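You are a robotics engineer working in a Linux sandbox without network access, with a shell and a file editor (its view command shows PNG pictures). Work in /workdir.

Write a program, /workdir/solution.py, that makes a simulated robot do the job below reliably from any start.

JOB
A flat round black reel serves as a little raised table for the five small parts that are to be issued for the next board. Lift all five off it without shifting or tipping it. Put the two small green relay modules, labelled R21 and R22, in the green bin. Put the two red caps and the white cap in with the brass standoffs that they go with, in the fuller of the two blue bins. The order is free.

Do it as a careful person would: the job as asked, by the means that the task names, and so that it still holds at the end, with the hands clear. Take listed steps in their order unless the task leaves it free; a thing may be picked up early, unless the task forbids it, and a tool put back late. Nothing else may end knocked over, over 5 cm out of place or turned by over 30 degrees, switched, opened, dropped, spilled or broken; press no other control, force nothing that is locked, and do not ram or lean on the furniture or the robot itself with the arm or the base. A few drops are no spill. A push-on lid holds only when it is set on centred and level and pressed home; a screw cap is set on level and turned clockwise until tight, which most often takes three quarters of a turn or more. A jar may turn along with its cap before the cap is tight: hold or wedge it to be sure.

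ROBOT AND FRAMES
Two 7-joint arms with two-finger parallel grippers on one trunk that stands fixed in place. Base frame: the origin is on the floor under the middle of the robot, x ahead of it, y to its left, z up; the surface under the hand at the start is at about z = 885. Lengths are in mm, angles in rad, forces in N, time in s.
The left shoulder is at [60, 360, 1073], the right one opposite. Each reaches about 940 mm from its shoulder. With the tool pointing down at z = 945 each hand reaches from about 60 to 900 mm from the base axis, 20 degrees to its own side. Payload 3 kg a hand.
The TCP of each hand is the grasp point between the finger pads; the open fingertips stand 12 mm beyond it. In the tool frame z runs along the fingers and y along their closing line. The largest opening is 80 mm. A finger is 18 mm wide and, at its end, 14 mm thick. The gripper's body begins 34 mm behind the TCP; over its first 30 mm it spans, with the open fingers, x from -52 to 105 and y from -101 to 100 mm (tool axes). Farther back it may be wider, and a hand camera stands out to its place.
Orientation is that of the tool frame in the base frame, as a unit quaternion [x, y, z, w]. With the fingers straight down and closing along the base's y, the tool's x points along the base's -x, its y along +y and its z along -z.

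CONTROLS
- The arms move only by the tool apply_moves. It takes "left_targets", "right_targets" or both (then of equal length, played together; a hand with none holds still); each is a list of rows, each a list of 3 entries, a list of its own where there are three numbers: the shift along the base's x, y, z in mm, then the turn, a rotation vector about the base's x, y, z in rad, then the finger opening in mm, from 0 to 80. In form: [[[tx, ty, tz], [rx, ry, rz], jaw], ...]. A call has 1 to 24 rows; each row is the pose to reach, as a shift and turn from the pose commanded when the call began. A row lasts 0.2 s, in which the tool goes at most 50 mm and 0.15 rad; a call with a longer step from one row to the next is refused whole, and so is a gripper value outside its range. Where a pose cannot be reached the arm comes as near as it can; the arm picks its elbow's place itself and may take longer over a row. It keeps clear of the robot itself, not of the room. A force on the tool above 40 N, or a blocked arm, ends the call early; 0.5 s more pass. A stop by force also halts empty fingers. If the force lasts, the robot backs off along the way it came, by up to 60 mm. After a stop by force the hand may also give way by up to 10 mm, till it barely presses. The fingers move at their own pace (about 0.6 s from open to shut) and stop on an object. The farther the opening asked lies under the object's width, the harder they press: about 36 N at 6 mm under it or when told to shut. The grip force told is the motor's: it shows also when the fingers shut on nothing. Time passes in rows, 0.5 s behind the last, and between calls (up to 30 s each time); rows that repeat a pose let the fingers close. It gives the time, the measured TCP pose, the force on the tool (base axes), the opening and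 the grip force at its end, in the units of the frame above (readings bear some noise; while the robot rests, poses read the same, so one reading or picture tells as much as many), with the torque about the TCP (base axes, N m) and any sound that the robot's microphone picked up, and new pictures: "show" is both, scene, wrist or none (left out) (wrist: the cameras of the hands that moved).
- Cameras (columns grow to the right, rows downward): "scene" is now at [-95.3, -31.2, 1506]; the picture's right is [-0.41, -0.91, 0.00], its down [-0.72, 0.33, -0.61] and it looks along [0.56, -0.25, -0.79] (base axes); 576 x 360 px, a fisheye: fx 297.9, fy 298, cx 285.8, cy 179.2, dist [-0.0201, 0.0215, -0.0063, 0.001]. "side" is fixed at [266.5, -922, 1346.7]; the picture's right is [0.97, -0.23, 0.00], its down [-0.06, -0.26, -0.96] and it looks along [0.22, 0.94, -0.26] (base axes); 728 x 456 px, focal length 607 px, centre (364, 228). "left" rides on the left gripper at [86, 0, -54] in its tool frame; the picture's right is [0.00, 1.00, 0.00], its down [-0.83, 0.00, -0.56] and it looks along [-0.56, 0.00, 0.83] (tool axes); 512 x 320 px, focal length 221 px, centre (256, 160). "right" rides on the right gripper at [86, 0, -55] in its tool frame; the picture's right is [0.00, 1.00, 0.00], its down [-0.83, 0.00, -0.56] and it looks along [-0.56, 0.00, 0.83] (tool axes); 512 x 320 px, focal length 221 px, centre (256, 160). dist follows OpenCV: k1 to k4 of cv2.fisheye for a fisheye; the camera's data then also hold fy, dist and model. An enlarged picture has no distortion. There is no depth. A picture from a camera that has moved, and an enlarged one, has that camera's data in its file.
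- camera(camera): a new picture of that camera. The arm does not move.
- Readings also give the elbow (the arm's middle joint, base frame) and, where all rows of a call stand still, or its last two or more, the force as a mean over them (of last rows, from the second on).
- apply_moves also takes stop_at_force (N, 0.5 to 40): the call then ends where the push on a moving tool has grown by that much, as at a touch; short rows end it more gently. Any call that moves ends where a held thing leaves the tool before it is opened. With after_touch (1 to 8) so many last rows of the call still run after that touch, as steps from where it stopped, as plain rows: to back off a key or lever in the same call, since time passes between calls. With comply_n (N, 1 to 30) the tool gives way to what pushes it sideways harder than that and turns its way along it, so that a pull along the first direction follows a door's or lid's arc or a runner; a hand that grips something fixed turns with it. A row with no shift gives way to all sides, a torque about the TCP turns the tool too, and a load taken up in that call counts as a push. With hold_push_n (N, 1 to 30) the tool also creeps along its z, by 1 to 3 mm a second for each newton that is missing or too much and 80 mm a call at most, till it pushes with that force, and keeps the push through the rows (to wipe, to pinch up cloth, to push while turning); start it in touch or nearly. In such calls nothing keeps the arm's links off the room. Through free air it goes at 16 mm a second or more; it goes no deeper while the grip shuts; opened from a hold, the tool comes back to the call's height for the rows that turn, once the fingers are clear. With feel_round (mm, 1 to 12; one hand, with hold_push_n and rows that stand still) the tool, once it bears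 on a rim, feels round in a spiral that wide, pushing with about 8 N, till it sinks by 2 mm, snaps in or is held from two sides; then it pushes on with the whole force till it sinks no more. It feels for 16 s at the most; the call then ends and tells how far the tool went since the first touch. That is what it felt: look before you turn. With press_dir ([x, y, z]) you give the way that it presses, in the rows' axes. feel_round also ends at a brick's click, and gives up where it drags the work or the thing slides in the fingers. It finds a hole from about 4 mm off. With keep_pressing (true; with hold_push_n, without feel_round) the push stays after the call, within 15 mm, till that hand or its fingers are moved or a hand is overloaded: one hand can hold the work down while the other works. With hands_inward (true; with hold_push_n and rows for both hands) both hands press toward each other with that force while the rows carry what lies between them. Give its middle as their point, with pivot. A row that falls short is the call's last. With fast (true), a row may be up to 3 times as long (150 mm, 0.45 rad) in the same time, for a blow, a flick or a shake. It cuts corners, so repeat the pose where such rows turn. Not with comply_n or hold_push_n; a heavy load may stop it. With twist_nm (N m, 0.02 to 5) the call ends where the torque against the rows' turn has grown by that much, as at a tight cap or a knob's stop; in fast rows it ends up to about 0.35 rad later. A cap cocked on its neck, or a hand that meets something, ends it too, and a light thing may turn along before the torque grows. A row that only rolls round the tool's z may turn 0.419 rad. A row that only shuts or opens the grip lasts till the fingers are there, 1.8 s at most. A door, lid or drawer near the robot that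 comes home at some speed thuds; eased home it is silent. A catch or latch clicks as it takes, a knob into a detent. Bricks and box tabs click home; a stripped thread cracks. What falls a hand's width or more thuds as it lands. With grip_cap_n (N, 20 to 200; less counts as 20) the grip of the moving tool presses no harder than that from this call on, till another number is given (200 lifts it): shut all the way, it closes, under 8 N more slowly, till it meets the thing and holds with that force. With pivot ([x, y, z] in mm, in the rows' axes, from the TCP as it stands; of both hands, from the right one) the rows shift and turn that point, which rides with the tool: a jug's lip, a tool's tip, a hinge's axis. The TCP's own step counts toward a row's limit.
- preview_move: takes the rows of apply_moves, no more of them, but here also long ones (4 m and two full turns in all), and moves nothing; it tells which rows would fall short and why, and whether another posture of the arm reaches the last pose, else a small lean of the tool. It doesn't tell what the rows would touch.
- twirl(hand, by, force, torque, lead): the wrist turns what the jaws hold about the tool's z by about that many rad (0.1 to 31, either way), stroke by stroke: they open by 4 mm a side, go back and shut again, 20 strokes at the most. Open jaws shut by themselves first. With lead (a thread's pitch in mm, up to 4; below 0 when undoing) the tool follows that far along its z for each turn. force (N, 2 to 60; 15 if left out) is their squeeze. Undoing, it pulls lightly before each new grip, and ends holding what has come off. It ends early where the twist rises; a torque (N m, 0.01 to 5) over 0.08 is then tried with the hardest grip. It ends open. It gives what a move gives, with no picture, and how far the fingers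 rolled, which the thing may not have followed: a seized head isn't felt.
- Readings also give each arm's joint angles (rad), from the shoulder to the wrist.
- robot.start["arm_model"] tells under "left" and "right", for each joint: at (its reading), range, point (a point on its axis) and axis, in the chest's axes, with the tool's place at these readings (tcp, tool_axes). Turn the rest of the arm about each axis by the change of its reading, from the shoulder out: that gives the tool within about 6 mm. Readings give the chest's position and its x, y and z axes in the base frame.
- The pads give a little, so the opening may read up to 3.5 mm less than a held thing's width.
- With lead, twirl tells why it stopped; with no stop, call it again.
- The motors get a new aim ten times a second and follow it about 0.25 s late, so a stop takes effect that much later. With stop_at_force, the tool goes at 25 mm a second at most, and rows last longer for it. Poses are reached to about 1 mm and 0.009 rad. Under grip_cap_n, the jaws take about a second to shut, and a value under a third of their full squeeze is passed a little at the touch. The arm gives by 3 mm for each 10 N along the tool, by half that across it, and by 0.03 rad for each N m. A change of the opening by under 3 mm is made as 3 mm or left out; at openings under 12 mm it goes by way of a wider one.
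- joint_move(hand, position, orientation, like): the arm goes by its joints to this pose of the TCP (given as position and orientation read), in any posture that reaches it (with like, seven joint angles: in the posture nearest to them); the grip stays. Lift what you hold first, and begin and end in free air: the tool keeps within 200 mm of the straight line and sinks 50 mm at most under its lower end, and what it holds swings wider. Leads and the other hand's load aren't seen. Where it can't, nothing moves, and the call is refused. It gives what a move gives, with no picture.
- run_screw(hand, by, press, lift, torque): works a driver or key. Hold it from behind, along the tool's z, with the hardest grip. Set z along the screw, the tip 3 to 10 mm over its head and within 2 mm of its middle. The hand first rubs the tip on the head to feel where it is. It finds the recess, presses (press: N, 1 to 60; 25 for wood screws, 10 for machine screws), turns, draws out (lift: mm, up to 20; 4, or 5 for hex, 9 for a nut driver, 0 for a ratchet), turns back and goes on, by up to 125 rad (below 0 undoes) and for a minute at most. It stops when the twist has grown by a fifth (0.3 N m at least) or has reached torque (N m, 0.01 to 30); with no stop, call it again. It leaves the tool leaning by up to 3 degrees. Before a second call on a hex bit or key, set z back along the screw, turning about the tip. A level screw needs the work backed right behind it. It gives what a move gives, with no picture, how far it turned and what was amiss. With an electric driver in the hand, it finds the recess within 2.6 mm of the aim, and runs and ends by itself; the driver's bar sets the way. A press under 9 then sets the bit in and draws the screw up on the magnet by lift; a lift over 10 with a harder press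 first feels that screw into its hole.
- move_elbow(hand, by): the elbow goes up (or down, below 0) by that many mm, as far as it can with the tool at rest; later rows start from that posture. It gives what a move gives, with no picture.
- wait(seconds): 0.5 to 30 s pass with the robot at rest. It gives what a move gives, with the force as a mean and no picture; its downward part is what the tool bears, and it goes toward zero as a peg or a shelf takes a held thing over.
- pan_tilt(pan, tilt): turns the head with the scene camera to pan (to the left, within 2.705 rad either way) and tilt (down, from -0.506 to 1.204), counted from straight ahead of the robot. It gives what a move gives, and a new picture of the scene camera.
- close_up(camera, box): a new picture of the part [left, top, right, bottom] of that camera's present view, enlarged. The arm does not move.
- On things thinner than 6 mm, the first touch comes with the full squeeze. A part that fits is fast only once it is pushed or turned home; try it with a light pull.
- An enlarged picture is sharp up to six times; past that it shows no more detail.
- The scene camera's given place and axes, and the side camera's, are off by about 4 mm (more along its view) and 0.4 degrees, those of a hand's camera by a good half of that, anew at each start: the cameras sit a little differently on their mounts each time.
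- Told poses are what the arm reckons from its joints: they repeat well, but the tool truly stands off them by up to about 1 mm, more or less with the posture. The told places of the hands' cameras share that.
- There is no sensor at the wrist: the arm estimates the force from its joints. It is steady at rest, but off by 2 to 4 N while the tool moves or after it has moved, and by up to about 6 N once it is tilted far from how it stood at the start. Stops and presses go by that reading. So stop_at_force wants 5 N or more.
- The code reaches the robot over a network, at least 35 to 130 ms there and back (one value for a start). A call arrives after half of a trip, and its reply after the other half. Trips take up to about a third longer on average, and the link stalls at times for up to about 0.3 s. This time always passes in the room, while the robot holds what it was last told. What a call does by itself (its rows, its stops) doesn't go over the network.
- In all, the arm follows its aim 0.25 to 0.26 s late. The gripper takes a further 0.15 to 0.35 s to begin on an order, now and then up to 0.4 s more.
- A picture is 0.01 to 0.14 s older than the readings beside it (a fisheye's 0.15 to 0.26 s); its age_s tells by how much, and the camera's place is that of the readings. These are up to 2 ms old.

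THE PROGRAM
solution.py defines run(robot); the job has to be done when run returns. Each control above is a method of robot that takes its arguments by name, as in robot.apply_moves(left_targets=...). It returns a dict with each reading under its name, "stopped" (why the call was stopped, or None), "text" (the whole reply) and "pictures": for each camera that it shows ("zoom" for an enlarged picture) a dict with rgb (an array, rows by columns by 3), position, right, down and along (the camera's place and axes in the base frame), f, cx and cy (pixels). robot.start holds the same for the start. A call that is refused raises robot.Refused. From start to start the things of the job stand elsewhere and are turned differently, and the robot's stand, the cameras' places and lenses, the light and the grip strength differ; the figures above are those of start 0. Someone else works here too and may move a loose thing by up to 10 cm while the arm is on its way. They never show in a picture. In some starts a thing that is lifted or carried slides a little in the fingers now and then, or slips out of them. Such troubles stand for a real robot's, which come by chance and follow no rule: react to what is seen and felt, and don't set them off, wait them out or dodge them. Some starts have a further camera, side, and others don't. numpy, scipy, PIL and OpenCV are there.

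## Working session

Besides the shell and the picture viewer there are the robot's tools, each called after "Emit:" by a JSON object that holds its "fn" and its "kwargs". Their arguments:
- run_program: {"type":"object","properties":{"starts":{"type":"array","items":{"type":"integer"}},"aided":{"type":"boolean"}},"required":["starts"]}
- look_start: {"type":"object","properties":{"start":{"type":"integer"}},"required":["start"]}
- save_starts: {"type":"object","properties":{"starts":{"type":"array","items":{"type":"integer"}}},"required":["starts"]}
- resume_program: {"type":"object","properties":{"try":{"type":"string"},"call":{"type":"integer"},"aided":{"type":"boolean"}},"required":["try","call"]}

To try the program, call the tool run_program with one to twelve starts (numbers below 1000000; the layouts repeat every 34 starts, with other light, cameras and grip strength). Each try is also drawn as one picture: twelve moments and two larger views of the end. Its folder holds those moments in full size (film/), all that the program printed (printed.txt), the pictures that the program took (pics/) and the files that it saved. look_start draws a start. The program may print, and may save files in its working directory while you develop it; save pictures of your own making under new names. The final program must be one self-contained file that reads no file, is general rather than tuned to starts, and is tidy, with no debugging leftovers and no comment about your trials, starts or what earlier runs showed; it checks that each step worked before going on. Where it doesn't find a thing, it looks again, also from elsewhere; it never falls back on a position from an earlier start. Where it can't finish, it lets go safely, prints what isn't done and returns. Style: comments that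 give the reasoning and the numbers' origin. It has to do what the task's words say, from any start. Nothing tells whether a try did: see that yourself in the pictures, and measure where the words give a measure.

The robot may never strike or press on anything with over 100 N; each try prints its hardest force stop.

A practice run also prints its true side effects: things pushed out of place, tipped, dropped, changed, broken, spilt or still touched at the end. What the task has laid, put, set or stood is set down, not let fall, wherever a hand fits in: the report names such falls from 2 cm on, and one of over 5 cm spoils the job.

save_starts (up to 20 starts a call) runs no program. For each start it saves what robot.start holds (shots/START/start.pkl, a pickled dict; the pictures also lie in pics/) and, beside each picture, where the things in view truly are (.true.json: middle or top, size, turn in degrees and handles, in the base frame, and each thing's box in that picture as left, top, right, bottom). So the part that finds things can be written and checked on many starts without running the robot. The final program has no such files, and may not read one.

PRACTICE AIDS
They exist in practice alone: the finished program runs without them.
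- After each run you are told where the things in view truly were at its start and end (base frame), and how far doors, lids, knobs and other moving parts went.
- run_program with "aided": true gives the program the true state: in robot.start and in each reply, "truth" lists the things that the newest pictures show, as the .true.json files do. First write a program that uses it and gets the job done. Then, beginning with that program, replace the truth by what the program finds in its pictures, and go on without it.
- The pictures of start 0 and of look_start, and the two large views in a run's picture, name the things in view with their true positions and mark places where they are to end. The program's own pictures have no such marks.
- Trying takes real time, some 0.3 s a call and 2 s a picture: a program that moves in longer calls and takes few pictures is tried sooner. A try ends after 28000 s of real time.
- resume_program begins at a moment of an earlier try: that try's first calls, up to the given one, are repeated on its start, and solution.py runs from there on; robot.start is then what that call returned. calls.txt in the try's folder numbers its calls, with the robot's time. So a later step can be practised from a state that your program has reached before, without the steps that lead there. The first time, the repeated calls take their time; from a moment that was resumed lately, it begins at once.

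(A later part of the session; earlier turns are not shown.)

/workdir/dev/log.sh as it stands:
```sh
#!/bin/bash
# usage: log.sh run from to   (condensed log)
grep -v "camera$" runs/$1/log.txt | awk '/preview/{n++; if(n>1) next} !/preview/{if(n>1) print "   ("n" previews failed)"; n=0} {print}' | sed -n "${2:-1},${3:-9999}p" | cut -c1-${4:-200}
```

Emit:
{"fn": "run_program", "kwargs": {"starts": [204,205,206,207,208,209,210,211,212,213,214,215], "aided": false}}

```text
start 204: the program ran to its end; ended at 314 s after 189 calls; force stops 0; side effects: none; picture: runs/030_start204/film.png
truly, at the start (base frame, mm): relay module middle [405.0, -53.0, 977.0], turned -90.0 degrees; green pass bin top [326.0, 60.0, 888.0], turned -95.0 degrees; relay module middle [405.0, -147.0, 977.0], turned -90.0 degrees; red dust cap middle [325.0, -40.0, 974.0], turned -90.0 degrees; main standoff bin top [861.0, -114.0, 916.0], turned -90.0 degrees; white dust cap middle [300.0, -100.0, 974.0], turned -90.0 degrees; red dust cap middle [325.0, -160.0, 974.0], turned -90.0 degrees; component reel middle [370.0, -100.0, 958.0], turned -90.0 degrees; amber standoff driver middle [573.0, -270.0, 913.0], turned -180.0 degrees; front left spare board standoff middle [634.0, -503.0, 917.0], turned to 0.0 degrees (shut 0.0, open 1440.0); second row left spare board standoff middle [684.0, -498.0, 914.0], turned to 1440.0 degrees (shut 0.0, open 1440.0); left edge near spare board standoff middle [726.0, -442.0, 914.0], turned to 1440.0 degrees (shut 0.0, open 1440.0); steel screw middle [589.0, -9.0, 891.0], turned -53.0 degrees; steel screw middle [610.0, -9.0, 891.0], turned -29.0 degrees; steel screw middle [588.0, -45.0, 891.0], turned -41.0 degrees; steel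 screw middle [632.0, -9.0, 891.0], turned -5.0 degrees
truly, at the end (base frame, mm): relay module middle [325.0, 44.0, 901.0], turned 85.0 degrees; green pass bin top [326.0, 60.0, 888.0], turned -95.0 degrees; relay module middle [328.0, 101.0, 900.0], turned 175.0 degrees; red dust cap middle [864.0, -76.0, 931.0], turned -77.0 degrees; main standoff bin top [861.0, -114.0, 916.0], turned -90.0 degrees; white dust cap middle [867.0, -137.0, 946.0], turned -88.0 degrees; red dust cap middle [898.0, -147.0, 941.0], turned -114.0 degrees; component reel middle [370.0, -100.0, 958.0], turned -90.0 degrees; route card middle [520.0, 650.0, 886.0], turned -90.0 degrees; orange driver cord middle [557.0, -739.0, 892.0]; front right spare board standoff middle [631.0, -657.0, 917.0], turned to 0.0 degrees (shut 0.0, open 1440.0)
truly, parts that move: front left spare board standoff turns from 0 (shut) to 1440 (open) degrees: 0 at the start, 0 to 0 on the way, 0 at the end; second row left spare board standoff turns from 0 (shut) to 1440 (open) degrees: 1440 at the start, 1440 to 1440 on the way, 1440 at the end; left edge near spare board standoff turns from 0 (shut) to 1440 (open) degrees: 1440 at the start, 1440 to 1440 on the way, 1440 at the end; third row left spare board standoff turns from 0 (shut) to 1440 (open) degrees: 1440 at the start, 1440 to 1440 on the way, 1440 at the end; left edge far spare board standoff turns from 0 (shut) to 1440 (open) degrees: 1440 at the start, 1440 to 1440 on the way, 1440 at the end; second row middle spare board standoff turns from 0 (shut) to 1440 (open) degrees: 1440 at the start, 1440 to 1440 on the way, 1440 at the end; driver spindle slides from 0 (shut) to 8 (open) mm: -0 at the start, -0 to -0 on the way, -0 at the end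; front right spare board standoff turns from 0 (shut) to 1440 (open) degrees: 0 at the start, 0 to 0 on the way, 0 at the end
Trying again: the red cap is not where it was.
Done: all five parts were seen in their bins.

start 205: the program ran to its end; ended at 296 s after 180 calls; force stops 0; side effects: none; picture: runs/030_start205/film.png
truly, at the start (base frame, mm): relay module middle [405.0, -103.0, 977.0], turned -90.0 degrees; green pass bin top [425.0, 55.0, 888.0], turned 71.0 degrees; relay module middle [405.0, -197.0, 977.0], turned -90.0 degrees; red dust cap middle [325.0, -90.0, 974.0], turned -90.0 degrees; main standoff bin top [861.0, -164.0, 916.0], turned -90.0 degrees; white dust cap middle [300.0, -150.0, 974.0], turned -90.0 degrees; red dust cap middle [325.0, -210.0, 974.0], turned -90.0 degrees; component reel middle [370.0, -150.0, 958.0], turned -90.0 degrees; freshly soldered board middle [590.0, 150.0, 890.0], turned -90.0 degrees; amber standoff driver middle [573.0, -320.0, 913.0], turned -180.0 degrees; steel screw middle [614.0, -59.0, 891.0], turned -53.0 degrees; steel screw middle [635.0, -59.0, 891.0], turned -29.0 degrees; green pass bin middle [425.0, 56.0, 907.0], turned 71.0 degrees; steel screw middle [657.0, -59.0, 891.0], turned -5.0 degrees; bowl controller plug middle [886.0, 340.0, 1100.0], turned -90.0 degrees; driver spindle middle [555.0, -205.0, 916.0], slid to -0.0 (shut 0.0, open 8.0)
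truly, at the end (base frame, mm): relay module middle [406.0, 11.0, 900.0], turned -19.0 degrees; green pass bin top [425.0, 55.0, 888.0], turned 71.0 degrees; relay module middle [430.0, 73.0, 900.0], turned 162.0 degrees; red dust cap middle [888.0, -113.0, 925.0], turned -78.0 degrees; main standoff bin top [861.0, -164.0, 916.0], turned -90.0 degrees; white dust cap middle [876.0, -170.0, 944.0], turned -74.0 degrees; red dust cap middle [855.0, -133.0, 933.0], turned -105.0 degrees; component reel middle [370.0, -150.0, 958.0], turned -90.0 degrees; route card middle [520.0, 600.0, 886.0], turned -90.0 degrees; orange driver cord middle [557.0, -789.0, 892.0]; front right spare board standoff middle [631.0, -707.0, 917.0], turned to 0.0 degrees (shut 0.0, open 1440.0)
truly, parts that move: driver spindle slides from 0 (shut) to 8 (open) mm: -0 at the start, -0 to -0 on the way, -0 at the end; hexagon socket turns from 0 (shut) to 360 (open) degrees: 0 at the start, 0 to 0 on the way, 0 at the end; front left spare board standoff turns from 0 (shut) to 1440 (open) degrees: 0 at the start, 0 to 0 on the way, 0 at the end; left edge near spare board standoff turns from 0 (shut) to 1440 (open) degrees: 1440 at the start, 1440 to 1440 on the way, 1440 at the end; second row left spare board standoff turns from 0 (shut) to 1440 (open) degrees: 1440 at the start, 1440 to 1440 on the way, 1440 at the end; front right spare board standoff turns from 0 (shut) to 1440 (open) degrees: 0 at the start, 0 to 0 on the way, 0 at the end
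Done: all five parts were seen in their bins.

start 206: the program ran to its end; ended at 287 s after 177 calls; force stops 0; side effects: none; picture: runs/030_start206/film.png
truly, at the start (base frame, mm): relay module middle [405.0, -53.0, 977.0], turned -90.0 degrees; green pass bin top [304.0, 224.0, 888.0], turned -108.0 degrees; relay module middle [405.0, -147.0, 977.0], turned -90.0 degrees; red dust cap middle [325.0, -40.0, 974.0], turned -90.0 degrees; main standoff bin top [861.0, -114.0, 916.0], turned -90.0 degrees; white dust cap middle [300.0, -100.0, 974.0], turned -90.0 degrees; red dust cap middle [325.0, -160.0, 974.0], turned -90.0 degrees; component reel middle [370.0, -100.0, 958.0], turned -90.0 degrees; freshly soldered board middle [590.0, 200.0, 890.0], turned -90.0 degrees; bowl controller plug middle [886.0, 390.0, 1100.0], turned -90.0 degrees; amber standoff driver middle [573.0, -270.0, 913.0], turned -180.0 degrees; driver spindle middle [555.0, -155.0, 916.0], slid to -0.0 (shut 0.0, open 8.0); feed rate dial middle [741.0, 392.0, 928.0], turned to -45.0 degrees (shut -45.0, open 45.0); bowl controller cord middle [860.0, 415.0, 1027.0]; hexagon socket middle [555.0, -131.0, 916.0], turned to 0.0 degrees (shut 0.0, open 360.0); brass standoff middle [735.0, -88.0, 924.0], turned 138.0 degrees
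truly, at the end (base frame, mm): relay module middle [315.0, 256.0, 900.0], turned -18.0 degrees; green pass bin top [304.0, 224.0, 888.0], turned -108.0 degrees; relay module middle [294.0, 194.0, 900.0], turned -18.0 degrees; red dust cap middle [858.0, -76.0, 932.0], turned -79.0 degrees; main standoff bin top [861.0, -114.0, 916.0], turned -90.0 degrees; white dust cap middle [864.0, -138.0, 947.0], turned -92.0 degrees; red dust cap middle [898.0, -126.0, 933.0], turned -65.0 degrees; component reel middle [370.0, -100.0, 958.0], turned -90.0 degrees; route card middle [520.0, 650.0, 886.0], turned -90.0 degrees; orange driver cord middle [557.0, -739.0, 892.0]; front right spare board standoff middle [631.0, -657.0, 917.0], turned to 0.0 degrees (shut 0.0, open 1440.0)
truly, parts that move: driver spindle slides from 0 (shut) to 8 (open) mm: -0 at the start, -0 to -0 on the way, -0 at the end; feed rate dial turns from -45 (shut) to 45 (open) degrees: -45 at the start, -45 to -45 on the way, -45 at the end; hexagon socket turns from 0 (shut) to 360 (open) degrees: 0 at the start, 0 to 0 on the way, 0 at the end; front left spare board standoff turns from 0 (shut) to 1440 (open) degrees: 0 at the start, 0 to 0 on the way, 0 at the end; left edge near spare board standoff turns from 0 (shut) to 1440 (open) degrees: 1440 at the start, 1440 to 1440 on the way, 1440 at the end; front right spare board standoff turns from 0 (shut) to 1440 (open) degrees: 0 at the start, 0 to 0 on the way, 0 at the end
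Done: all five parts were seen in their bins.

start 207: the program ran to its end; ended at 319 s after 190 calls; force stops 0; side effects: none; picture: runs/030_start207/film.png
truly, at the start (base frame, mm): relay module middle [355.0, -3.0, 977.0], turned -90.0 degrees; green pass bin top [247.0, 164.0, 888.0], turned -28.0 degrees; relay module middle [355.0, -97.0, 977.0], turned -90.0 degrees; red dust cap middle [275.0, 10.0, 974.0], turned -90.0 degrees; main standoff bin top [811.0, -64.0, 916.0], turned -90.0 degrees; white dust cap middle [250.0, -50.0, 974.0], turned -90.0 degrees; red dust cap middle [275.0, -110.0, 974.0], turned -90.0 degrees; component reel middle [320.0, -50.0, 958.0], turned -90.0 degrees; front left spare board standoff middle [584.0, -453.0, 917.0], turned to 0.0 degrees (shut 0.0, open 1440.0); left edge near spare board standoff middle [676.0, -392.0, 914.0], turned to 1440.0 degrees (shut 0.0, open 1440.0); second row left spare board standoff middle [634.0, -448.0, 914.0], turned to 1440.0 degrees (shut 0.0, open 1440.0); amber standoff driver middle [523.0, -220.0, 913.0], turned -180.0 degrees; left edge far spare board standoff middle [717.0, -392.0, 914.0], turned to 1440.0 degrees (shut 0.0, open 1440.0); third row left spare board standoff middle [684.0, -450.0, 914.0], turned to 1440.0 degrees (shut 0.0, open 1440.0); second row middle spare board standoff middle [611.0, -536.0, 914.0], turned to 1440.0 degrees (shut 0.0, open 1440.0); spare circuit board middle [700.0, -500.0, 914.0], turned -90.0 degrees
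truly, at the end (base frame, mm): relay module middle [220.0, 179.0, 900.0], turned 62.0 degrees; green pass bin top [247.0, 164.0, 888.0], turned -28.0 degrees; relay module middle [273.0, 151.0, 900.0], turned 62.0 degrees; red dust cap middle [848.0, -5.0, 925.0], turned -15.0 degrees; main standoff bin top [811.0, -64.0, 916.0], turned -90.0 degrees; white dust cap middle [804.0, -26.0, 936.0], turned -96.0 degrees; red dust cap middle [843.0, -23.0, 928.0], turned -106.0 degrees; component reel middle [320.0, -50.0, 958.0], turned -90.0 degrees; route card middle [470.0, 700.0, 886.0], turned -90.0 degrees; orange driver cord middle [507.0, -689.0, 892.0]; antistatic brush middle [490.0, 480.0, 902.0], turned -80.0 degrees; front right spare board standoff middle [581.0, -607.0, 917.0], turned to 0.0 degrees (shut 0.0, open 1440.0); ink pad middle [590.0, 610.0, 893.0], turned -90.0 degrees; rubber stamp middle [600.0, 740.0, 924.0], turned -90.0 degrees; second row middle spare board standoff middle [611.0, -536.0, 914.0], turned to 1440.0 degrees (shut 0.0, open 1440.0); conveyor main switch middle [691.0, 620.0, 975.0], turned to 45.0 degrees (shut -45.0, open 45.0)
truly, parts that move: front left spare board standoff turns from 0 (shut) to 1440 (open) degrees: 0 at the start, 0 to 0 on the way, 0 at the end; left edge near spare board standoff turns from 0 (shut) to 1440 (open) degrees: 1440 at the start, 1440 to 1440 on the way, 1440 at the end; second row left spare board standoff turns from 0 (shut) to 1440 (open) degrees: 1440 at the start, 1440 to 1440 on the way, 1440 at the end; left edge far spare board standoff turns from 0 (shut) to 1440 (open) degrees: 1440 at the start, 1440 to 1440 on the way, 1440 at the end; third row left spare board standoff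 turns from 0 (shut) to 1440 (open) degrees: 1440 at the start, 1440 to 1440 on the way, 1440 at the end; second row middle spare board standoff turns from 0 (shut) to 1440 (open) degrees: 1440 at the start, 1440 to 1440 on the way, 1440 at the end; front right spare board standoff turns from 0 (shut) to 1440 (open) degrees: 0 at the start, 0 to 0 on the way, 0 at the end; conveyor main switch turns from -45 (shut) to 45 (open) degrees: 45 at the start, 45 to 45 on the way, 45 at the end
Trying again: the red cap is not where it was.
Done: all five parts were seen in their bins.

start 208: the program ran to its end; ended at 333 s after 205 calls; force stops 0; side effects: none; picture: runs/030_start208/film.png
truly, at the start (base frame, mm): relay module middle [405.0, -53.0, 977.0], turned -90.0 degrees; green pass bin top [305.0, 128.0, 888.0], turned 18.0 degrees; relay module middle [405.0, -147.0, 977.0], turned -90.0 degrees; red dust cap middle [325.0, -40.0, 974.0], turned -90.0 degrees; main standoff bin top [861.0, -114.0, 916.0], turned -90.0 degrees; white dust cap middle [300.0, -100.0, 974.0], turned -90.0 degrees; red dust cap middle [325.0, -160.0, 974.0], turned -90.0 degrees; component reel middle [370.0, -100.0, 958.0], turned -90.0 degrees; amber standoff driver middle [573.0, -270.0, 913.0], turned -180.0 degrees; front left spare board standoff middle [634.0, -503.0, 917.0], turned to 0.0 degrees (shut 0.0, open 1440.0); freshly soldered board middle [590.0, 200.0, 890.0], turned -90.0 degrees; left edge near spare board standoff middle [726.0, -442.0, 914.0], turned to 1440.0 degrees (shut 0.0, open 1440.0); second row left spare board standoff middle [684.0, -498.0, 914.0], turned to 1440.0 degrees (shut 0.0, open 1440.0); bowl controller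 plug middle [886.0, 390.0, 1100.0], turned -90.0 degrees; left edge far spare board standoff middle [767.0, -442.0, 914.0], turned to 1440.0 degrees (shut 0.0, open 1440.0); third row left spare board standoff middle [734.0, -500.0, 914.0], turned to 1440.0 degrees (shut 0.0, open 1440.0)
truly, at the end (base frame, mm): relay module middle [328.0, 124.0, 901.0], turned -162.0 degrees; green pass bin top [305.0, 128.0, 888.0], turned 18.0 degrees; relay module middle [267.0, 114.0, 900.0], turned -72.0 degrees; red dust cap middle [834.0, -75.0, 932.0], turned -74.0 degrees; white dust cap middle [871.0, -68.0, 931.0], turned -84.0 degrees; red dust cap middle [845.0, -128.0, 945.0], turned -92.0 degrees; component reel middle [370.0, -100.0, 958.0], turned -90.0 degrees; route card middle [520.0, 650.0, 886.0], turned -90.0 degrees; orange driver cord middle [557.0, -739.0, 892.0]; front right spare board standoff middle [631.0, -657.0, 917.0], turned to 0.0 degrees (shut 0.0, open 1440.0)
truly, parts that move: front left spare board standoff turns from 0 (shut) to 1440 (open) degrees: 0 at the start, 0 to 0 on the way, 0 at the end; left edge near spare board standoff turns from 0 (shut) to 1440 (open) degrees: 1440 at the start, 1440 to 1440 on the way, 1440 at the end; second row left spare board standoff turns from 0 (shut) to 1440 (open) degrees: 1440 at the start, 1440 to 1440 on the way, 1440 at the end; left edge far spare board standoff turns from 0 (shut) to 1440 (open) degrees: 1440 at the start, 1440 to 1440 on the way, 1440 at the end; third row left spare board standoff turns from 0 (shut) to 1440 (open) degrees: 1440 at the start, 1440 to 1440 on the way, 1440 at the end; driver spindle slides from 0 (shut) to 8 (open) mm: -0 at the start, -0 to -0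 on the way, -0 at the end; hexagon socket turns from 0 (shut) to 360 (open) degrees: 0 at the start, 0 to 0 on the way, 0 at the end; front right spare board standoff turns from 0 (shut) to 1440 (open) degrees: 0 at the start, 0 to 0 on the way, 0 at the end
Trying again: the module is not where it was.
Trying again: the hand touched something beside the module.
Done: all five parts were seen in their bins.

start 209: the program ran to its end; ended at 330 s after 204 calls; force stops 0; side effects: none; picture: runs/030_start209/film.png
truly, at the start (base frame, mm): relay module middle [355.0, -103.0, 977.0], turned -90.0 degrees; green pass bin top [303.0, 156.0, 888.0], turned 173.0 degrees; relay module middle [355.0, -197.0, 977.0], turned -90.0 degrees; red dust cap middle [275.0, -90.0, 974.0], turned -90.0 degrees; main standoff bin top [811.0, -164.0, 916.0], turned -90.0 degrees; white dust cap middle [250.0, -150.0, 974.0], turned -90.0 degrees; red dust cap middle [275.0, -210.0, 974.0], turned -90.0 degrees; component reel middle [320.0, -150.0, 958.0], turned -90.0 degrees; freshly soldered board middle [540.0, 150.0, 890.0], turned -90.0 degrees; steel screw middle [496.0, -59.0, 891.0], turned -5.0 degrees; steel screw middle [474.0, -59.0, 891.0], turned -29.0 degrees; steel screw middle [453.0, -59.0, 891.0], turned -53.0 degrees; grey screw dish middle [476.0, -80.0, 892.0], turned -90.0 degrees; steel screw middle [495.0, -96.0, 891.0], turned 7.0 degrees; steel screw middle [473.0, -95.0, 891.0], turned -17.0 degrees; steel screw middle [452.0, -95.0, 891.0], turned -41.0 degrees
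truly, at the end (base frame, mm): relay module middle [337.0, 151.0, 900.0], turned -97.0 degrees; green pass bin top [303.0, 156.0, 888.0], turned 173.0 degrees; relay module middle [274.0, 159.0, 900.0], turned -97.0 degrees; red dust cap middle [797.0, -133.0, 939.0], turned -83.0 degrees; main standoff bin top [811.0, -164.0, 916.0], turned -90.0 degrees; white dust cap middle [789.0, -185.0, 939.0], turned 27.0 degrees; red dust cap middle [848.0, -135.0, 925.0], turned 82.0 degrees; component reel middle [320.0, -150.0, 958.0], turned -90.0 degrees; route card middle [470.0, 600.0, 886.0], turned -90.0 degrees; front right spare board standoff middle [581.0, -707.0, 917.0], turned to 0.0 degrees (shut 0.0, open 1440.0); orange driver cord middle [507.0, -789.0, 892.0]; front left spare board standoff middle [584.0, -553.0, 917.0], turned to 0.0 degrees (shut 0.0, open 1440.0); rubber stamp middle [600.0, 640.0, 924.0], turned -90.0 degrees; ink pad middle [590.0, 510.0, 893.0], turned -90.0 degrees
truly, parts that move: driver spindle slides from 0 (shut) to 8 (open) mm: -0 at the start, -0 to -0 on the way, -0 at the end; hexagon socket turns from 0 (shut) to 360 (open) degrees: 0 at the start, 0 to 0 on the way, 0 at the end; front right spare board standoff turns from 0 (shut) to 1440 (open) degrees: 0 at the start, 0 to 0 on the way, 0 at the end; front left spare board standoff turns from 0 (shut) to 1440 (open) degrees: 0 at the start, 0 to 0 on the way, 0 at the end; second row middle spare board standoff turns from 0 (shut) to 1440 (open) degrees: 1440 at the start, 1440 to 1440 on the way, 1440 at the end; second row right spare board standoff turns from 0 (shut) to 1440 (open) degrees: 1440 at the start, 1440 to 1440 on the way, 1440 at the end
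Trying again: the red cap is not where it was.
Trying again: the white cap is not where it was.
Done: all five parts were seen in their bins.

start 210: the program ran to its end; ended at 302 s after 178 calls; force stops 0; side effects: none; picture: runs/030_start210/film.png
truly, at the start (base frame, mm): relay module middle [455.0, -53.0, 977.0], turned -90.0 degrees; green pass bin top [461.0, 73.0, 888.0], turned -153.0 degrees; relay module middle [455.0, -147.0, 977.0], turned -90.0 degrees; red dust cap middle [375.0, -40.0, 974.0], turned -90.0 degrees; main standoff bin top [911.0, -114.0, 916.0], turned -90.0 degrees; white dust cap middle [350.0, -100.0, 974.0], turned -90.0 degrees; red dust cap middle [375.0, -160.0, 974.0], turned -90.0 degrees; component reel middle [420.0, -100.0, 958.0], turned -90.0 degrees; amber standoff driver middle [623.0, -270.0, 913.0], turned -180.0 degrees; driver spindle middle [605.0, -155.0, 916.0], slid to -0.0 (shut 0.0, open 8.0); hexagon socket middle [605.0, -131.0, 916.0], turned to 0.0 degrees (shut 0.0, open 360.0); green pass bin middle [460.0, 72.0, 907.0], turned -153.0 degrees; freshly soldered board middle [640.0, 200.0, 890.0], turned -90.0 degrees; flux cleaner pot middle [420.0, -100.0, 918.0], turned -90.0 degrees; steel screw middle [618.0, -9.0, 891.0], turned -53.0 degrees; steel screw middle [639.0, -9.0, 891.0], turned -29.0 degrees
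truly, at the end (base frame, mm): relay module middle [485.0, 84.0, 900.0], turned -63.0 degrees; green pass bin top [461.0, 73.0, 888.0], turned -153.0 degrees; relay module middle [436.0, 62.0, 900.0], turned 117.0 degrees; red dust cap middle [902.0, -142.0, 945.0], turned -91.0 degrees; main standoff bin top [911.0, -114.0, 916.0], turned -90.0 degrees; white dust cap middle [935.0, -81.0, 929.0], turned -20.0 degrees; red dust cap middle [883.0, -59.0, 925.0], turned 101.0 degrees; component reel middle [420.0, -100.0, 958.0], turned -90.0 degrees; route card middle [570.0, 650.0, 886.0], turned -90.0 degrees
truly, parts that move: driver spindle slides from 0 (shut) to 8 (open) mm: -0 at the start, -0 to -0 on the way, -0 at the end; hexagon socket turns from 0 (shut) to 360 (open) degrees: 0 at the start, 0 to 0 on the way, 0 at the end
Done: all five parts were seen in their bins.

start 211: the program ran to its end; ended at 381 s after 231 calls; force stops 0; side effects: none; picture: runs/030_start211/film.png
truly, at the start (base frame, mm): relay module middle [355.0, -3.0, 977.0], turned -90.0 degrees; green pass bin top [287.0, 384.0, 888.0], turned 91.0 degrees; relay module middle [355.0, -97.0, 977.0], turned -90.0 degrees; red dust cap middle [275.0, 10.0, 974.0], turned -90.0 degrees; main standoff bin top [811.0, -64.0, 916.0], turned -90.0 degrees; white dust cap middle [250.0, -50.0, 974.0], turned -90.0 degrees; red dust cap middle [275.0, -110.0, 974.0], turned -90.0 degrees; component reel middle [320.0, -50.0, 958.0], turned -90.0 degrees; amber standoff driver middle [523.0, -220.0, 913.0], turned 180.0 degrees; brass standoff middle [665.0, -86.0, 923.0], turned -152.0 degrees; left edge near spare board standoff middle [676.0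, -392.0, 914.0], turned to 1440.0 degrees (shut 0.0, open 1440.0); brass standoff middle [696.0, -94.0, 919.0], turned -30.0 degrees; brass standoff middle [669.0, -68.0, 925.0], turned 65.0 degrees; brass standoff middle [669.0, -78.0, 919.0], turned -62.0 degrees; driver spindle middle [505.0, -106.0, 916.0], slid to -0.0 (shut 0.0, open 8.0); left edge far spare board standoff middle [717.0, -392.0, 914.0], turned to 1440.0 degrees (shut 0.0, open 1440.0)
truly, at the end (base frame, mm): relay module middle [289.0, 343.0, 900.0], turned 1.0 degrees; green pass bin top [287.0, 384.0, 888.0], turned 91.0 degrees; relay module middle [298.0, 410.0, 900.0], turned -89.0 degrees; red dust cap middle [847.0, -67.0, 938.0], turned -84.0 degrees; white dust cap middle [809.0, -23.0, 936.0], turned -95.0 degrees; red dust cap middle [841.0, -14.0, 928.0], turned -98.0 degrees; component reel middle [320.0, -50.0, 958.0], turned -90.0 degrees; route card middle [470.0, 700.0, 886.0], turned -90.0 degrees; orange driver cord middle [507.0, -689.0, 892.0]; front right spare board standoff middle [581.0, -608.0, 917.0], turned to 0.0 degrees (shut 0.0, open 1440.0); antistatic brush middle [490.0, 480.0, 902.0], turned -80.0 degrees; ink pad middle [590.0, 610.0, 893.0], turned -90.0 degrees; rubber stamp middle [600.0, 740.0, 924.0], turned -90.0 degrees; green pass bin middle [287.0, 385.0, 907.0], turned 91.0 degrees; conveyor main switch middle [691.0, 620.0, 975.0], turned to 45.0 degrees (shut -45.0, open 45.0); second row right spare board standoff middle [634.0, -606.0, 914.0], turned to 1440.0 degrees (shut 0.0, open 1440.0)
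truly, parts that move: left edge near spare board standoff turns from 0 (shut) to 1440 (open) degrees: 1440 at the start, 1440 to 1440 on the way, 1440 at the end; driver spindle slides from 0 (shut) to 8 (open) mm: -0 at the start, -0 to -0 on the way, -0 at the end; left edge far spare board standoff turns from 0 (shut) to 1440 (open) degrees: 1440 at the start, 1440 to 1440 on the way, 1440 at the end; second row middle spare board standoff turns from 0 (shut) to 1440 (open) degrees: 1440 at the start, 1440 to 1440 on the way, 1440 at the end; conveyor main switch turns from -45 (shut) to 45 (open) degrees: 45 at the start, 45 to 45 on the way, 45 at the end; front right spare board standoff turns from 0 (shut) to 1440 (open) degrees: 0 at the start, 0 to 0 on the way, 0 at the end; hexagon socket turns from 0 (shut) to 360 (open) degrees: 0 at the start, 0 to 0 on the way, 0 at the end; front power board standoff turns from 0 (shut) to 1440 (open) degrees: 1440 at the start, 1440 to 1440 on the way, 1440 at the end
Trying again: the module slipped out of the fingers.
Done: all five parts were seen in their bins.

start 212: the program ran to its end; ended at 303 s after 186 calls; force stops 0; side effects: none; picture: runs/030_start212/film.png
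truly, at the start (base frame, mm): relay module middle [355.0, -53.0, 977.0], turned -90.0 degrees; green pass bin top [257.0, 238.0, 888.0], turned -157.0 degrees; relay module middle [355.0, -147.0, 977.0], turned -90.0 degrees; red dust cap middle [275.0, -40.0, 974.0], turned -90.0 degrees; main standoff bin top [811.0, -114.0, 916.0], turned -90.0 degrees; white dust cap middle [250.0, -100.0, 974.0], turned -90.0 degrees; red dust cap middle [275.0, -160.0, 974.0], turned -90.0 degrees; component reel middle [320.0, -100.0, 958.0], turned -90.0 degrees; amber standoff driver middle [523.0, -270.0, 913.0], turned 180.0 degrees; steel screw middle [508.0, 35.0, 891.0], turned -29.0 degrees; driver spindle middle [505.0, -156.0, 916.0], slid to -0.0 (shut 0.0, open 8.0); steel screw middle [487.0, 35.0, 891.0], turned -53.0 degrees; freshly soldered board middle [540.0, 200.0, 890.0], turned -90.0 degrees; grey screw dish middle [510.0, 14.0, 892.0], turned -90.0 degrees; steel screw middle [507.0, -1.0, 891.0], turned -17.0 degrees; hexagon socket middle [505.0, -131.0, 916.0], turned to 0.0 degrees (shut 0.0, open 360.0)
truly, at the end (base frame, mm): relay module middle [290.0, 250.0, 900.0], turned -68.0 degrees; green pass bin top [257.0, 238.0, 888.0], turned -157.0 degrees; relay module middle [230.0, 226.0, 900.0], turned -67.0 degrees; red dust cap middle [790.0, -139.0, 940.0], turned -96.0 degrees; white dust cap middle [808.0, -76.0, 932.0], turned -85.0 degrees; red dust cap middle [848.0, -82.0, 931.0], turned -120.0 degrees; component reel middle [320.0, -100.0, 958.0], turned -90.0 degrees; route card middle [470.0, 650.0, 886.0], turned -90.0 degrees; orange driver cord middle [507.0, -739.0, 892.0]; front right spare board standoff middle [581.0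, -658.0, 917.0], turned to 0.0 degrees (shut 0.0, open 1440.0); rubber stamp middle [600.0, 690.0, 924.0], turned -90.0 degrees; antistatic brush middle [490.0, 430.0, 902.0], turned -80.0 degrees; ink pad middle [590.0, 560.0, 893.0], turned -90.0 degrees; front left spare board standoff middle [584.0, -503.0, 917.0], turned to 0.0 degrees (shut 0.0, open 1440.0); second row right spare board standoff middle [634.0, -656.0, 914.0], turned to 1440.0 degrees (shut 0.0, open 1440.0)
truly, parts that move: driver spindle slides from 0 (shut) to 8 (open) mm: -0 at the start, -0 to -0 on the way, -0 at the end; hexagon socket turns from 0 (shut) to 360 (open) degrees: 0 at the start, 0 to 0 on the way, 0 at the end; front left spare board standoff turns from 0 (shut) to 1440 (open) degrees: 0 at the start, 0 to 0 on the way, 0 at the end; front right spare board standoff turns from 0 (shut) to 1440 (open) degrees: 0 at the start, 0 to 0 on the way, 0 at the end; second row middle spare board standoff turns from 0 (shut) to 1440 (open) degrees: 1440 at the start, 1440 to 1440 on the way, 1440 at the end; second row right spare board standoff turns from 0 (shut) to 1440 (open) degrees: 1440 at the start, 1440 to 1440 on the way, 1440 at the end; front left brass standoff turns from 0 (shut) to 1440 (open) degrees: 0 at the start, 0 to 0 on the way, 0 at the end; front power board standoff turns from 0 (shut) to 1440 (open) degrees: 1440 at the start, 1440 to 1440 on the way, 1440 at the end
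Done: all five parts were seen in their bins.

start 213: the program ran to its end; ended at 339 s after 200 calls; force stops 0; side effects: none; picture: runs/030_start213/film.png
truly, at the start (base frame, mm): relay module middle [405.0, -53.0, 977.0], turned -90.0 degrees; green pass bin top [397.0, 265.0, 888.0], turned -172.0 degrees; relay module middle [405.0, -147.0, 977.0], turned -90.0 degrees; red dust cap middle [325.0, -40.0, 974.0], turned -90.0 degrees; main standoff bin top [861.0, -114.0, 916.0], turned -90.0 degrees; white dust cap middle [300.0, -100.0, 974.0], turned -90.0 degrees; red dust cap middle [325.0, -160.0, 974.0], turned -90.0 degrees; component reel middle [370.0, -100.0, 958.0], turned -90.0 degrees; amber standoff driver middle [573.0, -270.0, 913.0], turned -180.0 degrees; driver spindle middle [555.0, -155.0, 916.0], slid to -0.0 (shut 0.0, open 8.0); hexagon socket middle [555.0, -131.0, 916.0], turned to 0.0 degrees (shut 0.0, open 360.0); bowl controller plug middle [886.0, 390.0, 1100.0], turned -90.0 degrees; brass standoff middle [715.0, -135.0, 923.0], turned -152.0 degrees; brass standoff middle [719.0, -118.0, 925.0], turned 65.0 degrees; brass standoff middle [719.0, -128.0, 919.0], turned -62.0 degrees; brass standoff middle [746.0, -144.0, 919.0], turned -30.0 degrees
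truly, at the end (base frame, mm): relay module middle [427.0, 269.0, 900.0], turned -81.0 degrees; green pass bin top [397.0, 265.0, 888.0], turned -172.0 degrees; relay module middle [368.0, 257.0, 900.0], turned -81.0 degrees; red dust cap middle [890.0, -80.0, 929.0], turned -107.0 degrees; main standoff bin top [861.0, -114.0, 916.0], turned -90.0 degrees; white dust cap middle [898.0, -138.0, 944.0], turned -97.0 degrees; red dust cap middle [833.0, -73.0, 932.0], turned -116.0 degrees; component reel middle [370.0, -100.0, 958.0], turned -90.0 degrees; route card middle [520.0, 650.0, 886.0], turned -90.0 degrees; orange driver cord middle [557.0, -739.0, 892.0]; front right spare board standoff middle [631.0, -657.0, 917.0], turned to 0.0 degrees (shut 0.0, open 1440.0)
truly, parts that move: driver spindle slides from 0 (shut) to 8 (open) mm: -0 at the start, -0 to -0 on the way, -0 at the end; hexagon socket turns from 0 (shut) to 360 (open) degrees: 0 at the start, 0 to 0 on the way, 0 at the end; front right spare board standoff turns from 0 (shut) to 1440 (open) degrees: 0 at the start, 0 to 0 on the way, 0 at the end; feed rate dial turns from -45 (shut) to 45 (open) degrees: -45 at the start, -45 to -45 on the way, -45 at the end; bowl feeder switch turns from -12 (shut) to 12 (open) degrees: -12 at the start, -12 to -12 on the way, -12 at the end
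Trying again: the module slipped out of the fingers.
Trying again: the module is not where it was.
Done: all five parts were seen in their bins.

start 214: the program ran to its end; ended at 288 s after 178 calls; force stops 0; side effects: none; picture: runs/030_start214/film.png
truly, at the start (base frame, mm): relay module middle [405.0, -103.0, 977.0], turned -90.0 degrees; green pass bin top [402.0, 194.0, 888.0], turned 173.0 degrees; relay module middle [405.0, -197.0, 977.0], turned -90.0 degrees; red dust cap middle [325.0, -90.0, 974.0], turned -90.0 degrees; main standoff bin top [861.0, -164.0, 916.0], turned -90.0 degrees; white dust cap middle [300.0, -150.0, 974.0], turned -90.0 degrees; red dust cap middle [325.0, -210.0, 974.0], turned -90.0 degrees; component reel middle [370.0, -150.0, 958.0], turned -90.0 degrees; freshly soldered board middle [590.0, 150.0, 890.0], turned -90.0 degrees; amber standoff driver middle [573.0, -320.0, 913.0], turned -180.0 degrees; steel screw middle [526.0, -59.0, 891.0], turned -5.0 degrees; driver spindle middle [555.0, -205.0, 916.0], slid to -0.0 (shut 0.0, open 8.0); brass standoff middle [735.0, -138.0, 924.0], turned 138.0 degrees; steel screw middle [525.0, -96.0, 891.0], turned 7.0 degrees; grey screw dish middle [506.0, -80.0, 892.0], turned -90.0 degrees; steel screw middle [483.0, -59.0, 891.0], turned -53.0 degrees
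truly, at the end (base frame, mm): relay module middle [377.0, 196.0, 900.0], turned -97.0 degrees; green pass bin top [402.0, 194.0, 888.0], turned 173.0 degrees; relay module middle [437.0, 189.0, 900.0], turned -97.0 degrees; red dust cap middle [869.0, -100.0, 925.0], turned -22.0 degrees; main standoff bin top [861.0, -164.0, 916.0], turned -90.0 degrees; white dust cap middle [876.0, -169.0, 944.0], turned -92.0 degrees; red dust cap middle [888.0, -115.0, 928.0], turned -54.0 degrees; component reel middle [370.0, -150.0, 958.0], turned -90.0 degrees; route card middle [520.0, 600.0, 886.0], turned -90.0 degrees; orange driver cord middle [557.0, -789.0, 892.0]; front right spare board standoff middle [631.0, -707.0, 917.0], turned to 0.0 degrees (shut 0.0, open 1440.0)
truly, parts that move: driver spindle slides from 0 (shut) to 8 (open) mm: -0 at the start, -0 to -0 on the way, -0 at the end; hexagon socket turns from 0 (shut) to 360 (open) degrees: 0 at the start, 0 to 0 on the way, 0 at the end; front left spare board standoff turns from 0 (shut) to 1440 (open) degrees: 0 at the start, 0 to 0 on the way, 0 at the end; second row left spare board standoff turns from 0 (shut) to 1440 (open) degrees: 1440 at the start, 1440 to 1440 on the way, 1440 at the end; front right spare board standoff turns from 0 (shut) to 1440 (open) degrees: 0 at the start, 0 to 0 on the way, 0 at the end; feed rate dial turns from -45 (shut) to 45 (open) degrees: -45 at the start, -45 to -45 on the way, -45 at the end
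Done: all five parts were seen in their bins.

start 215: the program ran to its end; ended at 343 s after 197 calls; force stops 0; side effects: none; picture: runs/030_start215/film.png
truly, at the start (base frame, mm): relay module middle [355.0, -53.0, 977.0], turned -90.0 degrees; green pass bin top [302.0, 62.0, 888.0], turned 178.0 degrees; relay module middle [355.0, -147.0, 977.0], turned -90.0 degrees; red dust cap middle [275.0, -40.0, 974.0], turned -90.0 degrees; main standoff bin top [811.0, -114.0, 916.0], turned -90.0 degrees; white dust cap middle [250.0, -100.0, 974.0], turned -90.0 degrees; red dust cap middle [275.0, -160.0, 974.0], turned -90.0 degrees; component reel middle [320.0, -100.0, 958.0], turned -90.0 degrees; freshly soldered board middle [540.0, 200.0, 890.0], turned -90.0 degrees; amber standoff driver middle [523.0, -270.0, 913.0], turned -180.0 degrees; bowl controller plug middle [836.0, 390.0, 1100.0], turned -90.0 degrees; steel screw middle [497.0, -9.0, 891.0], turned -5.0 degrees; steel screw middle [475.0, -9.0, 891.0], turned -29.0 degrees; steel screw middle [454.0, -9.0, 891.0], turned -53.0 degrees; driver spindle middle [505.0, -155.0, 916.0], slid to -0.0 (shut 0.0, open 8.0); grey screw dish middle [477.0, -30.0, 892.0], turned -90.0 degrees
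truly, at the end (base frame, mm): relay module middle [340.0, 65.0, 900.0], turned -92.0 degrees; green pass bin top [302.0, 62.0, 888.0], turned 178.0 degrees; relay module middle [284.0, 63.0, 900.0], turned -92.0 degrees; red dust cap middle [848.0, -137.0, 945.0], turned -98.0 degrees; white dust cap middle [845.0, -89.0, 932.0], turned -101.0 degrees; red dust cap middle [811.0, -79.0, 933.0], turned -88.0 degrees; component reel middle [320.0, -100.0, 958.0], turned -90.0 degrees; route card middle [470.0, 650.0, 886.0], turned -90.0 degrees; orange driver cord middle [507.0, -739.0, 892.0]; front right spare board standoff middle [581.0, -657.0, 917.0], turned to 0.0 degrees (shut 0.0, open 1440.0); rubber stamp middle [600.0, 690.0, 924.0], turned -90.0 degrees; antistatic brush middle [490.0, 430.0, 902.0], turned -80.0 degrees; ink pad middle [590.0, 560.0, 893.0], turned -90.0 degrees; front left spare board standoff middle [584.0, -503.0, 917.0], turned to 0.0 degrees (shut 0.0, open 1440.0)
truly, parts that move: driver spindle slides from 0 (shut) to 8 (open) mm: -0 at the start, -0 to -0 on the way, -0 at the end; front left spare board standoff turns from 0 (shut) to 1440 (open) degrees: 0 at the start, 0 to 0 on the way, 0 at the end; hexagon socket turns from 0 (shut) to 360 (open) degrees: 0 at the start, 0 to 0 on the way, 0 at the end; second row left spare board standoff turns from 0 (shut) to 1440 (open) degrees: 1440 at the start, 1440 to 1440 on the way, 1440 at the end; left edge near spare board standoff turns from 0 (shut) to 1440 (open) degrees: 1440 at the start, 1440 to 1440 on the way, 1440 at the end; front right spare board standoff turns from 0 (shut) to 1440 (open) degrees: 0 at the start, 0 to 0 on the way, 0 at the end; second row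 middle spare board standoff turns from 0 (shut) to 1440 (open) degrees: 1440 at the start, 1440 to 1440 on the way, 1440 at the end; second row right spare board standoff turns from 0 (shut) to 1440 (open) degrees: 1440 at the start, 1440 to 1440 on the way, 1440 at the end
Trying again: the module is not where it was.
Done: all five parts were seen in their bins.
```

```bash
cd /workdir && for s in 208 204; do echo == $s; dev/log.sh 030_start$s | grep -v elbow | awk '/!!!/{c++} {a[NR]=$0} END{for(i=1;i<=NR;i++) if(a[i]~/spots \[module|plan|fit \[\] -> <module|find_parts \[module|!!!|stopped/) print a[i]}' | cut -c1-190 | head -36; done
```

```text
== 208
    find_parts [module] -> [<module [405.0, -146.5, 976.3] y-90 t0 s0.75> <module [405.0, -52.7, 976.3] y-90 t0 s0.74>] 
    plan [] -> <grip w15.2 [14.0, 3.1, 16.6] c0.0 y180> (31.7s)
    fit [] -> <module [405.2, -145.9, 976.3] y-90 t0 s0.86> 
    fit [] -> <module [405.2, -145.7, 976.3] y-90 t0 s0.82> 
    spots [module] -> [[6.54 right [275.0, 104.0, 905.0]] [6.48 right [328.0, 121.0, 905.0]]] 
    find_parts [module green] -> [<module [267.0, 115.2, 899.8] y-73 t0 s0.83>] 
    find_parts [module] -> [<module [405.2, -53.2, 976.3] y-90 t0 s0.73>] 
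    plan [] -> <grip w15.2 [14.0, 3.1, 16.6] c0.0 y180> (22.2s)
    fit [] -> <module [410.4, -48.6, 976.3] y-89 t0 s0.06> 
!!! Trying again: the module is not where it was.
    find_parts [module] -> [<module [378.9, -95.7, 976.3] y-88 t0 s0.74>] 
    plan [] -> <grip w15.2 [14.0, 3.1, 16.6] c0.0 y180> (25.8s)
#74 132s r [382, -110, 1029] w=27.6 stopped in row 4 (right hand): the force on the tool changed by as much as was asked; the commanded pose now l
!!! Trying again: the hand touched something beside the module.
    find_parts [module] -> [<module [379.0, -95.6, 976.3] y-88 t0 s0.73>] 
    plan [] -> <grip w18.9 [14.0, 5.1, 16.6] c0.7 y-90> (23.7s)
    fit [] -> <module [378.5, -95.6, 976.3] y-89 t0 s0.88> 
    fit [] -> <module [377.1, -95.8, 976.3] y-87 t0 s0.77> 
    spots [module] -> [[4.60 right [314.0, 115.0, 911.0]] [-1.03 right [334.0, 132.0, 911.0]]] 
#95 173s r [315, 116, 914] w=18.0 stopped in row 18 (right hand): the force on the tool changed by as much as was asked; the commanded pose now 
    find_parts [module green] -> [<module [267.2, 115.1, 899.8] y-73 t0 s0.84> <module [328.2, 123.7, 899.8] y-162 t0 s0.74>] 
    find_parts [module] -> [] 
    plan [] -> <grip w18.0 [-0.0, 0.0, 15.5] c0.0 y-180> (5.8s)
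#126 216s r [875, -88, 989] w=16.8 stopped in row 3 (right hand): the force on the tool changed by as much as was asked; the commanded pose now l
#132 224s r [838, -87, 950] w=16.8 stopped in row 11 (right hand): the force on the tool changed by as much as was asked; the commanded pose now 
    find_parts [module] -> [] 
    plan [] -> <grip w18.0 [-0.0, -0.0, 15.5] c0.0 y-163> (9.3s)
#160 267s r [849, -130, 952] w=16.8 stopped in row 10 (right hand): the force on the tool changed by as much as was asked; the commanded pose now 
    find_parts [module] -> [] 
    plan [] -> <grip w18.0 [-0.0, 0.0, 15.5] c0.0 y-177> (6.9s)
    find_parts [module] -> [] 
!!! Done: all five parts were seen in their bins.
== 204
    find_parts [module] -> [<module [405.9, -147.6, 976.5] y-90 t0 s0.78> <module [405.9, -53.6, 976.5] y-90 t0 s0.73>] 
    plan [] -> <grip w15.2 [14.0, 3.1, 16.6] c0.0 y180> (29.4s)
    fit [] -> <module [405.7, -146.6, 976.5] y-90 t0 s0.87> 
    fit [] -> <module [405.7, -146.0, 976.5] y-90 t0 s0.81> 
    spots [module] -> [[4.72 right [314.0, 96.0, 905.0]] [2.43 right [342.0, 100.0, 905.0]]] 
    find_parts [module green] -> [<module [327.1, 100.6, 899.8] y176 t0 s0.79>] 
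    find_parts [module] -> [<module [405.0, -53.1, 976.5] y-90 t0 s0.80>] 
    plan [] -> <grip w15.2 [14.0, 3.1, 16.6] c0.0 y180> (45.8s)
    fit [] -> <module [405.5, -51.9, 976.5] y-90 t0 s0.85> 
    fit [] -> <module [405.8, -52.3, 976.5] y-90 t0 s0.84> 
    spots [module] -> [[2.50 right [322.0, 55.0, 911.0]] [-4.70 right [315.0, 101.0, 933.0]]] 
    find_parts [module green] -> [<module [328.7, 99.9, 899.8] y174 t0 s0.76> <module [325.8, 43.5, 899.8] y86 t0 s0.73>] 
    find_parts [module] -> [] 
    plan [] -> <grip w18.0 [-0.0, -0.0, 15.5] c0.0 y175> (11.8s)
!!! Trying again: the red cap is not where it was.
    find_parts [module] -> [] 
    plan [] -> <grip w18.0 [-0.0, 0.0, 15.5] c0.0 y-176> (18.9s)
#116 206s r [851, -79, 951] w=16.6 stopped in row 13 (right hand): the force on the tool changed by as much as was asked; the commanded pose now 
    find_parts [module] -> [] 
    plan [] -> <grip w18.0 [-0.0, 0.0, 15.5] c0.0 y-180> (12.3s)
#144 248s r [888, -140, 954] w=16.6 stopped in row 13 (right hand): the force on the tool changed by as much as was asked; the commanded pose now 
    find_parts [module] -> [] 
    plan [] -> <grip w18.0 [-0.0, -0.0, 15.5] c0.0 y-167> (5.2s)
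#173 290s r [863, -141, 955] w=16.6 stopped in row 11 (right hand): the force on the tool changed by as much as was asked; the commanded pose now 
    find_parts [module] -> [] 
!!! Done: all five parts were seen in their bins.
```

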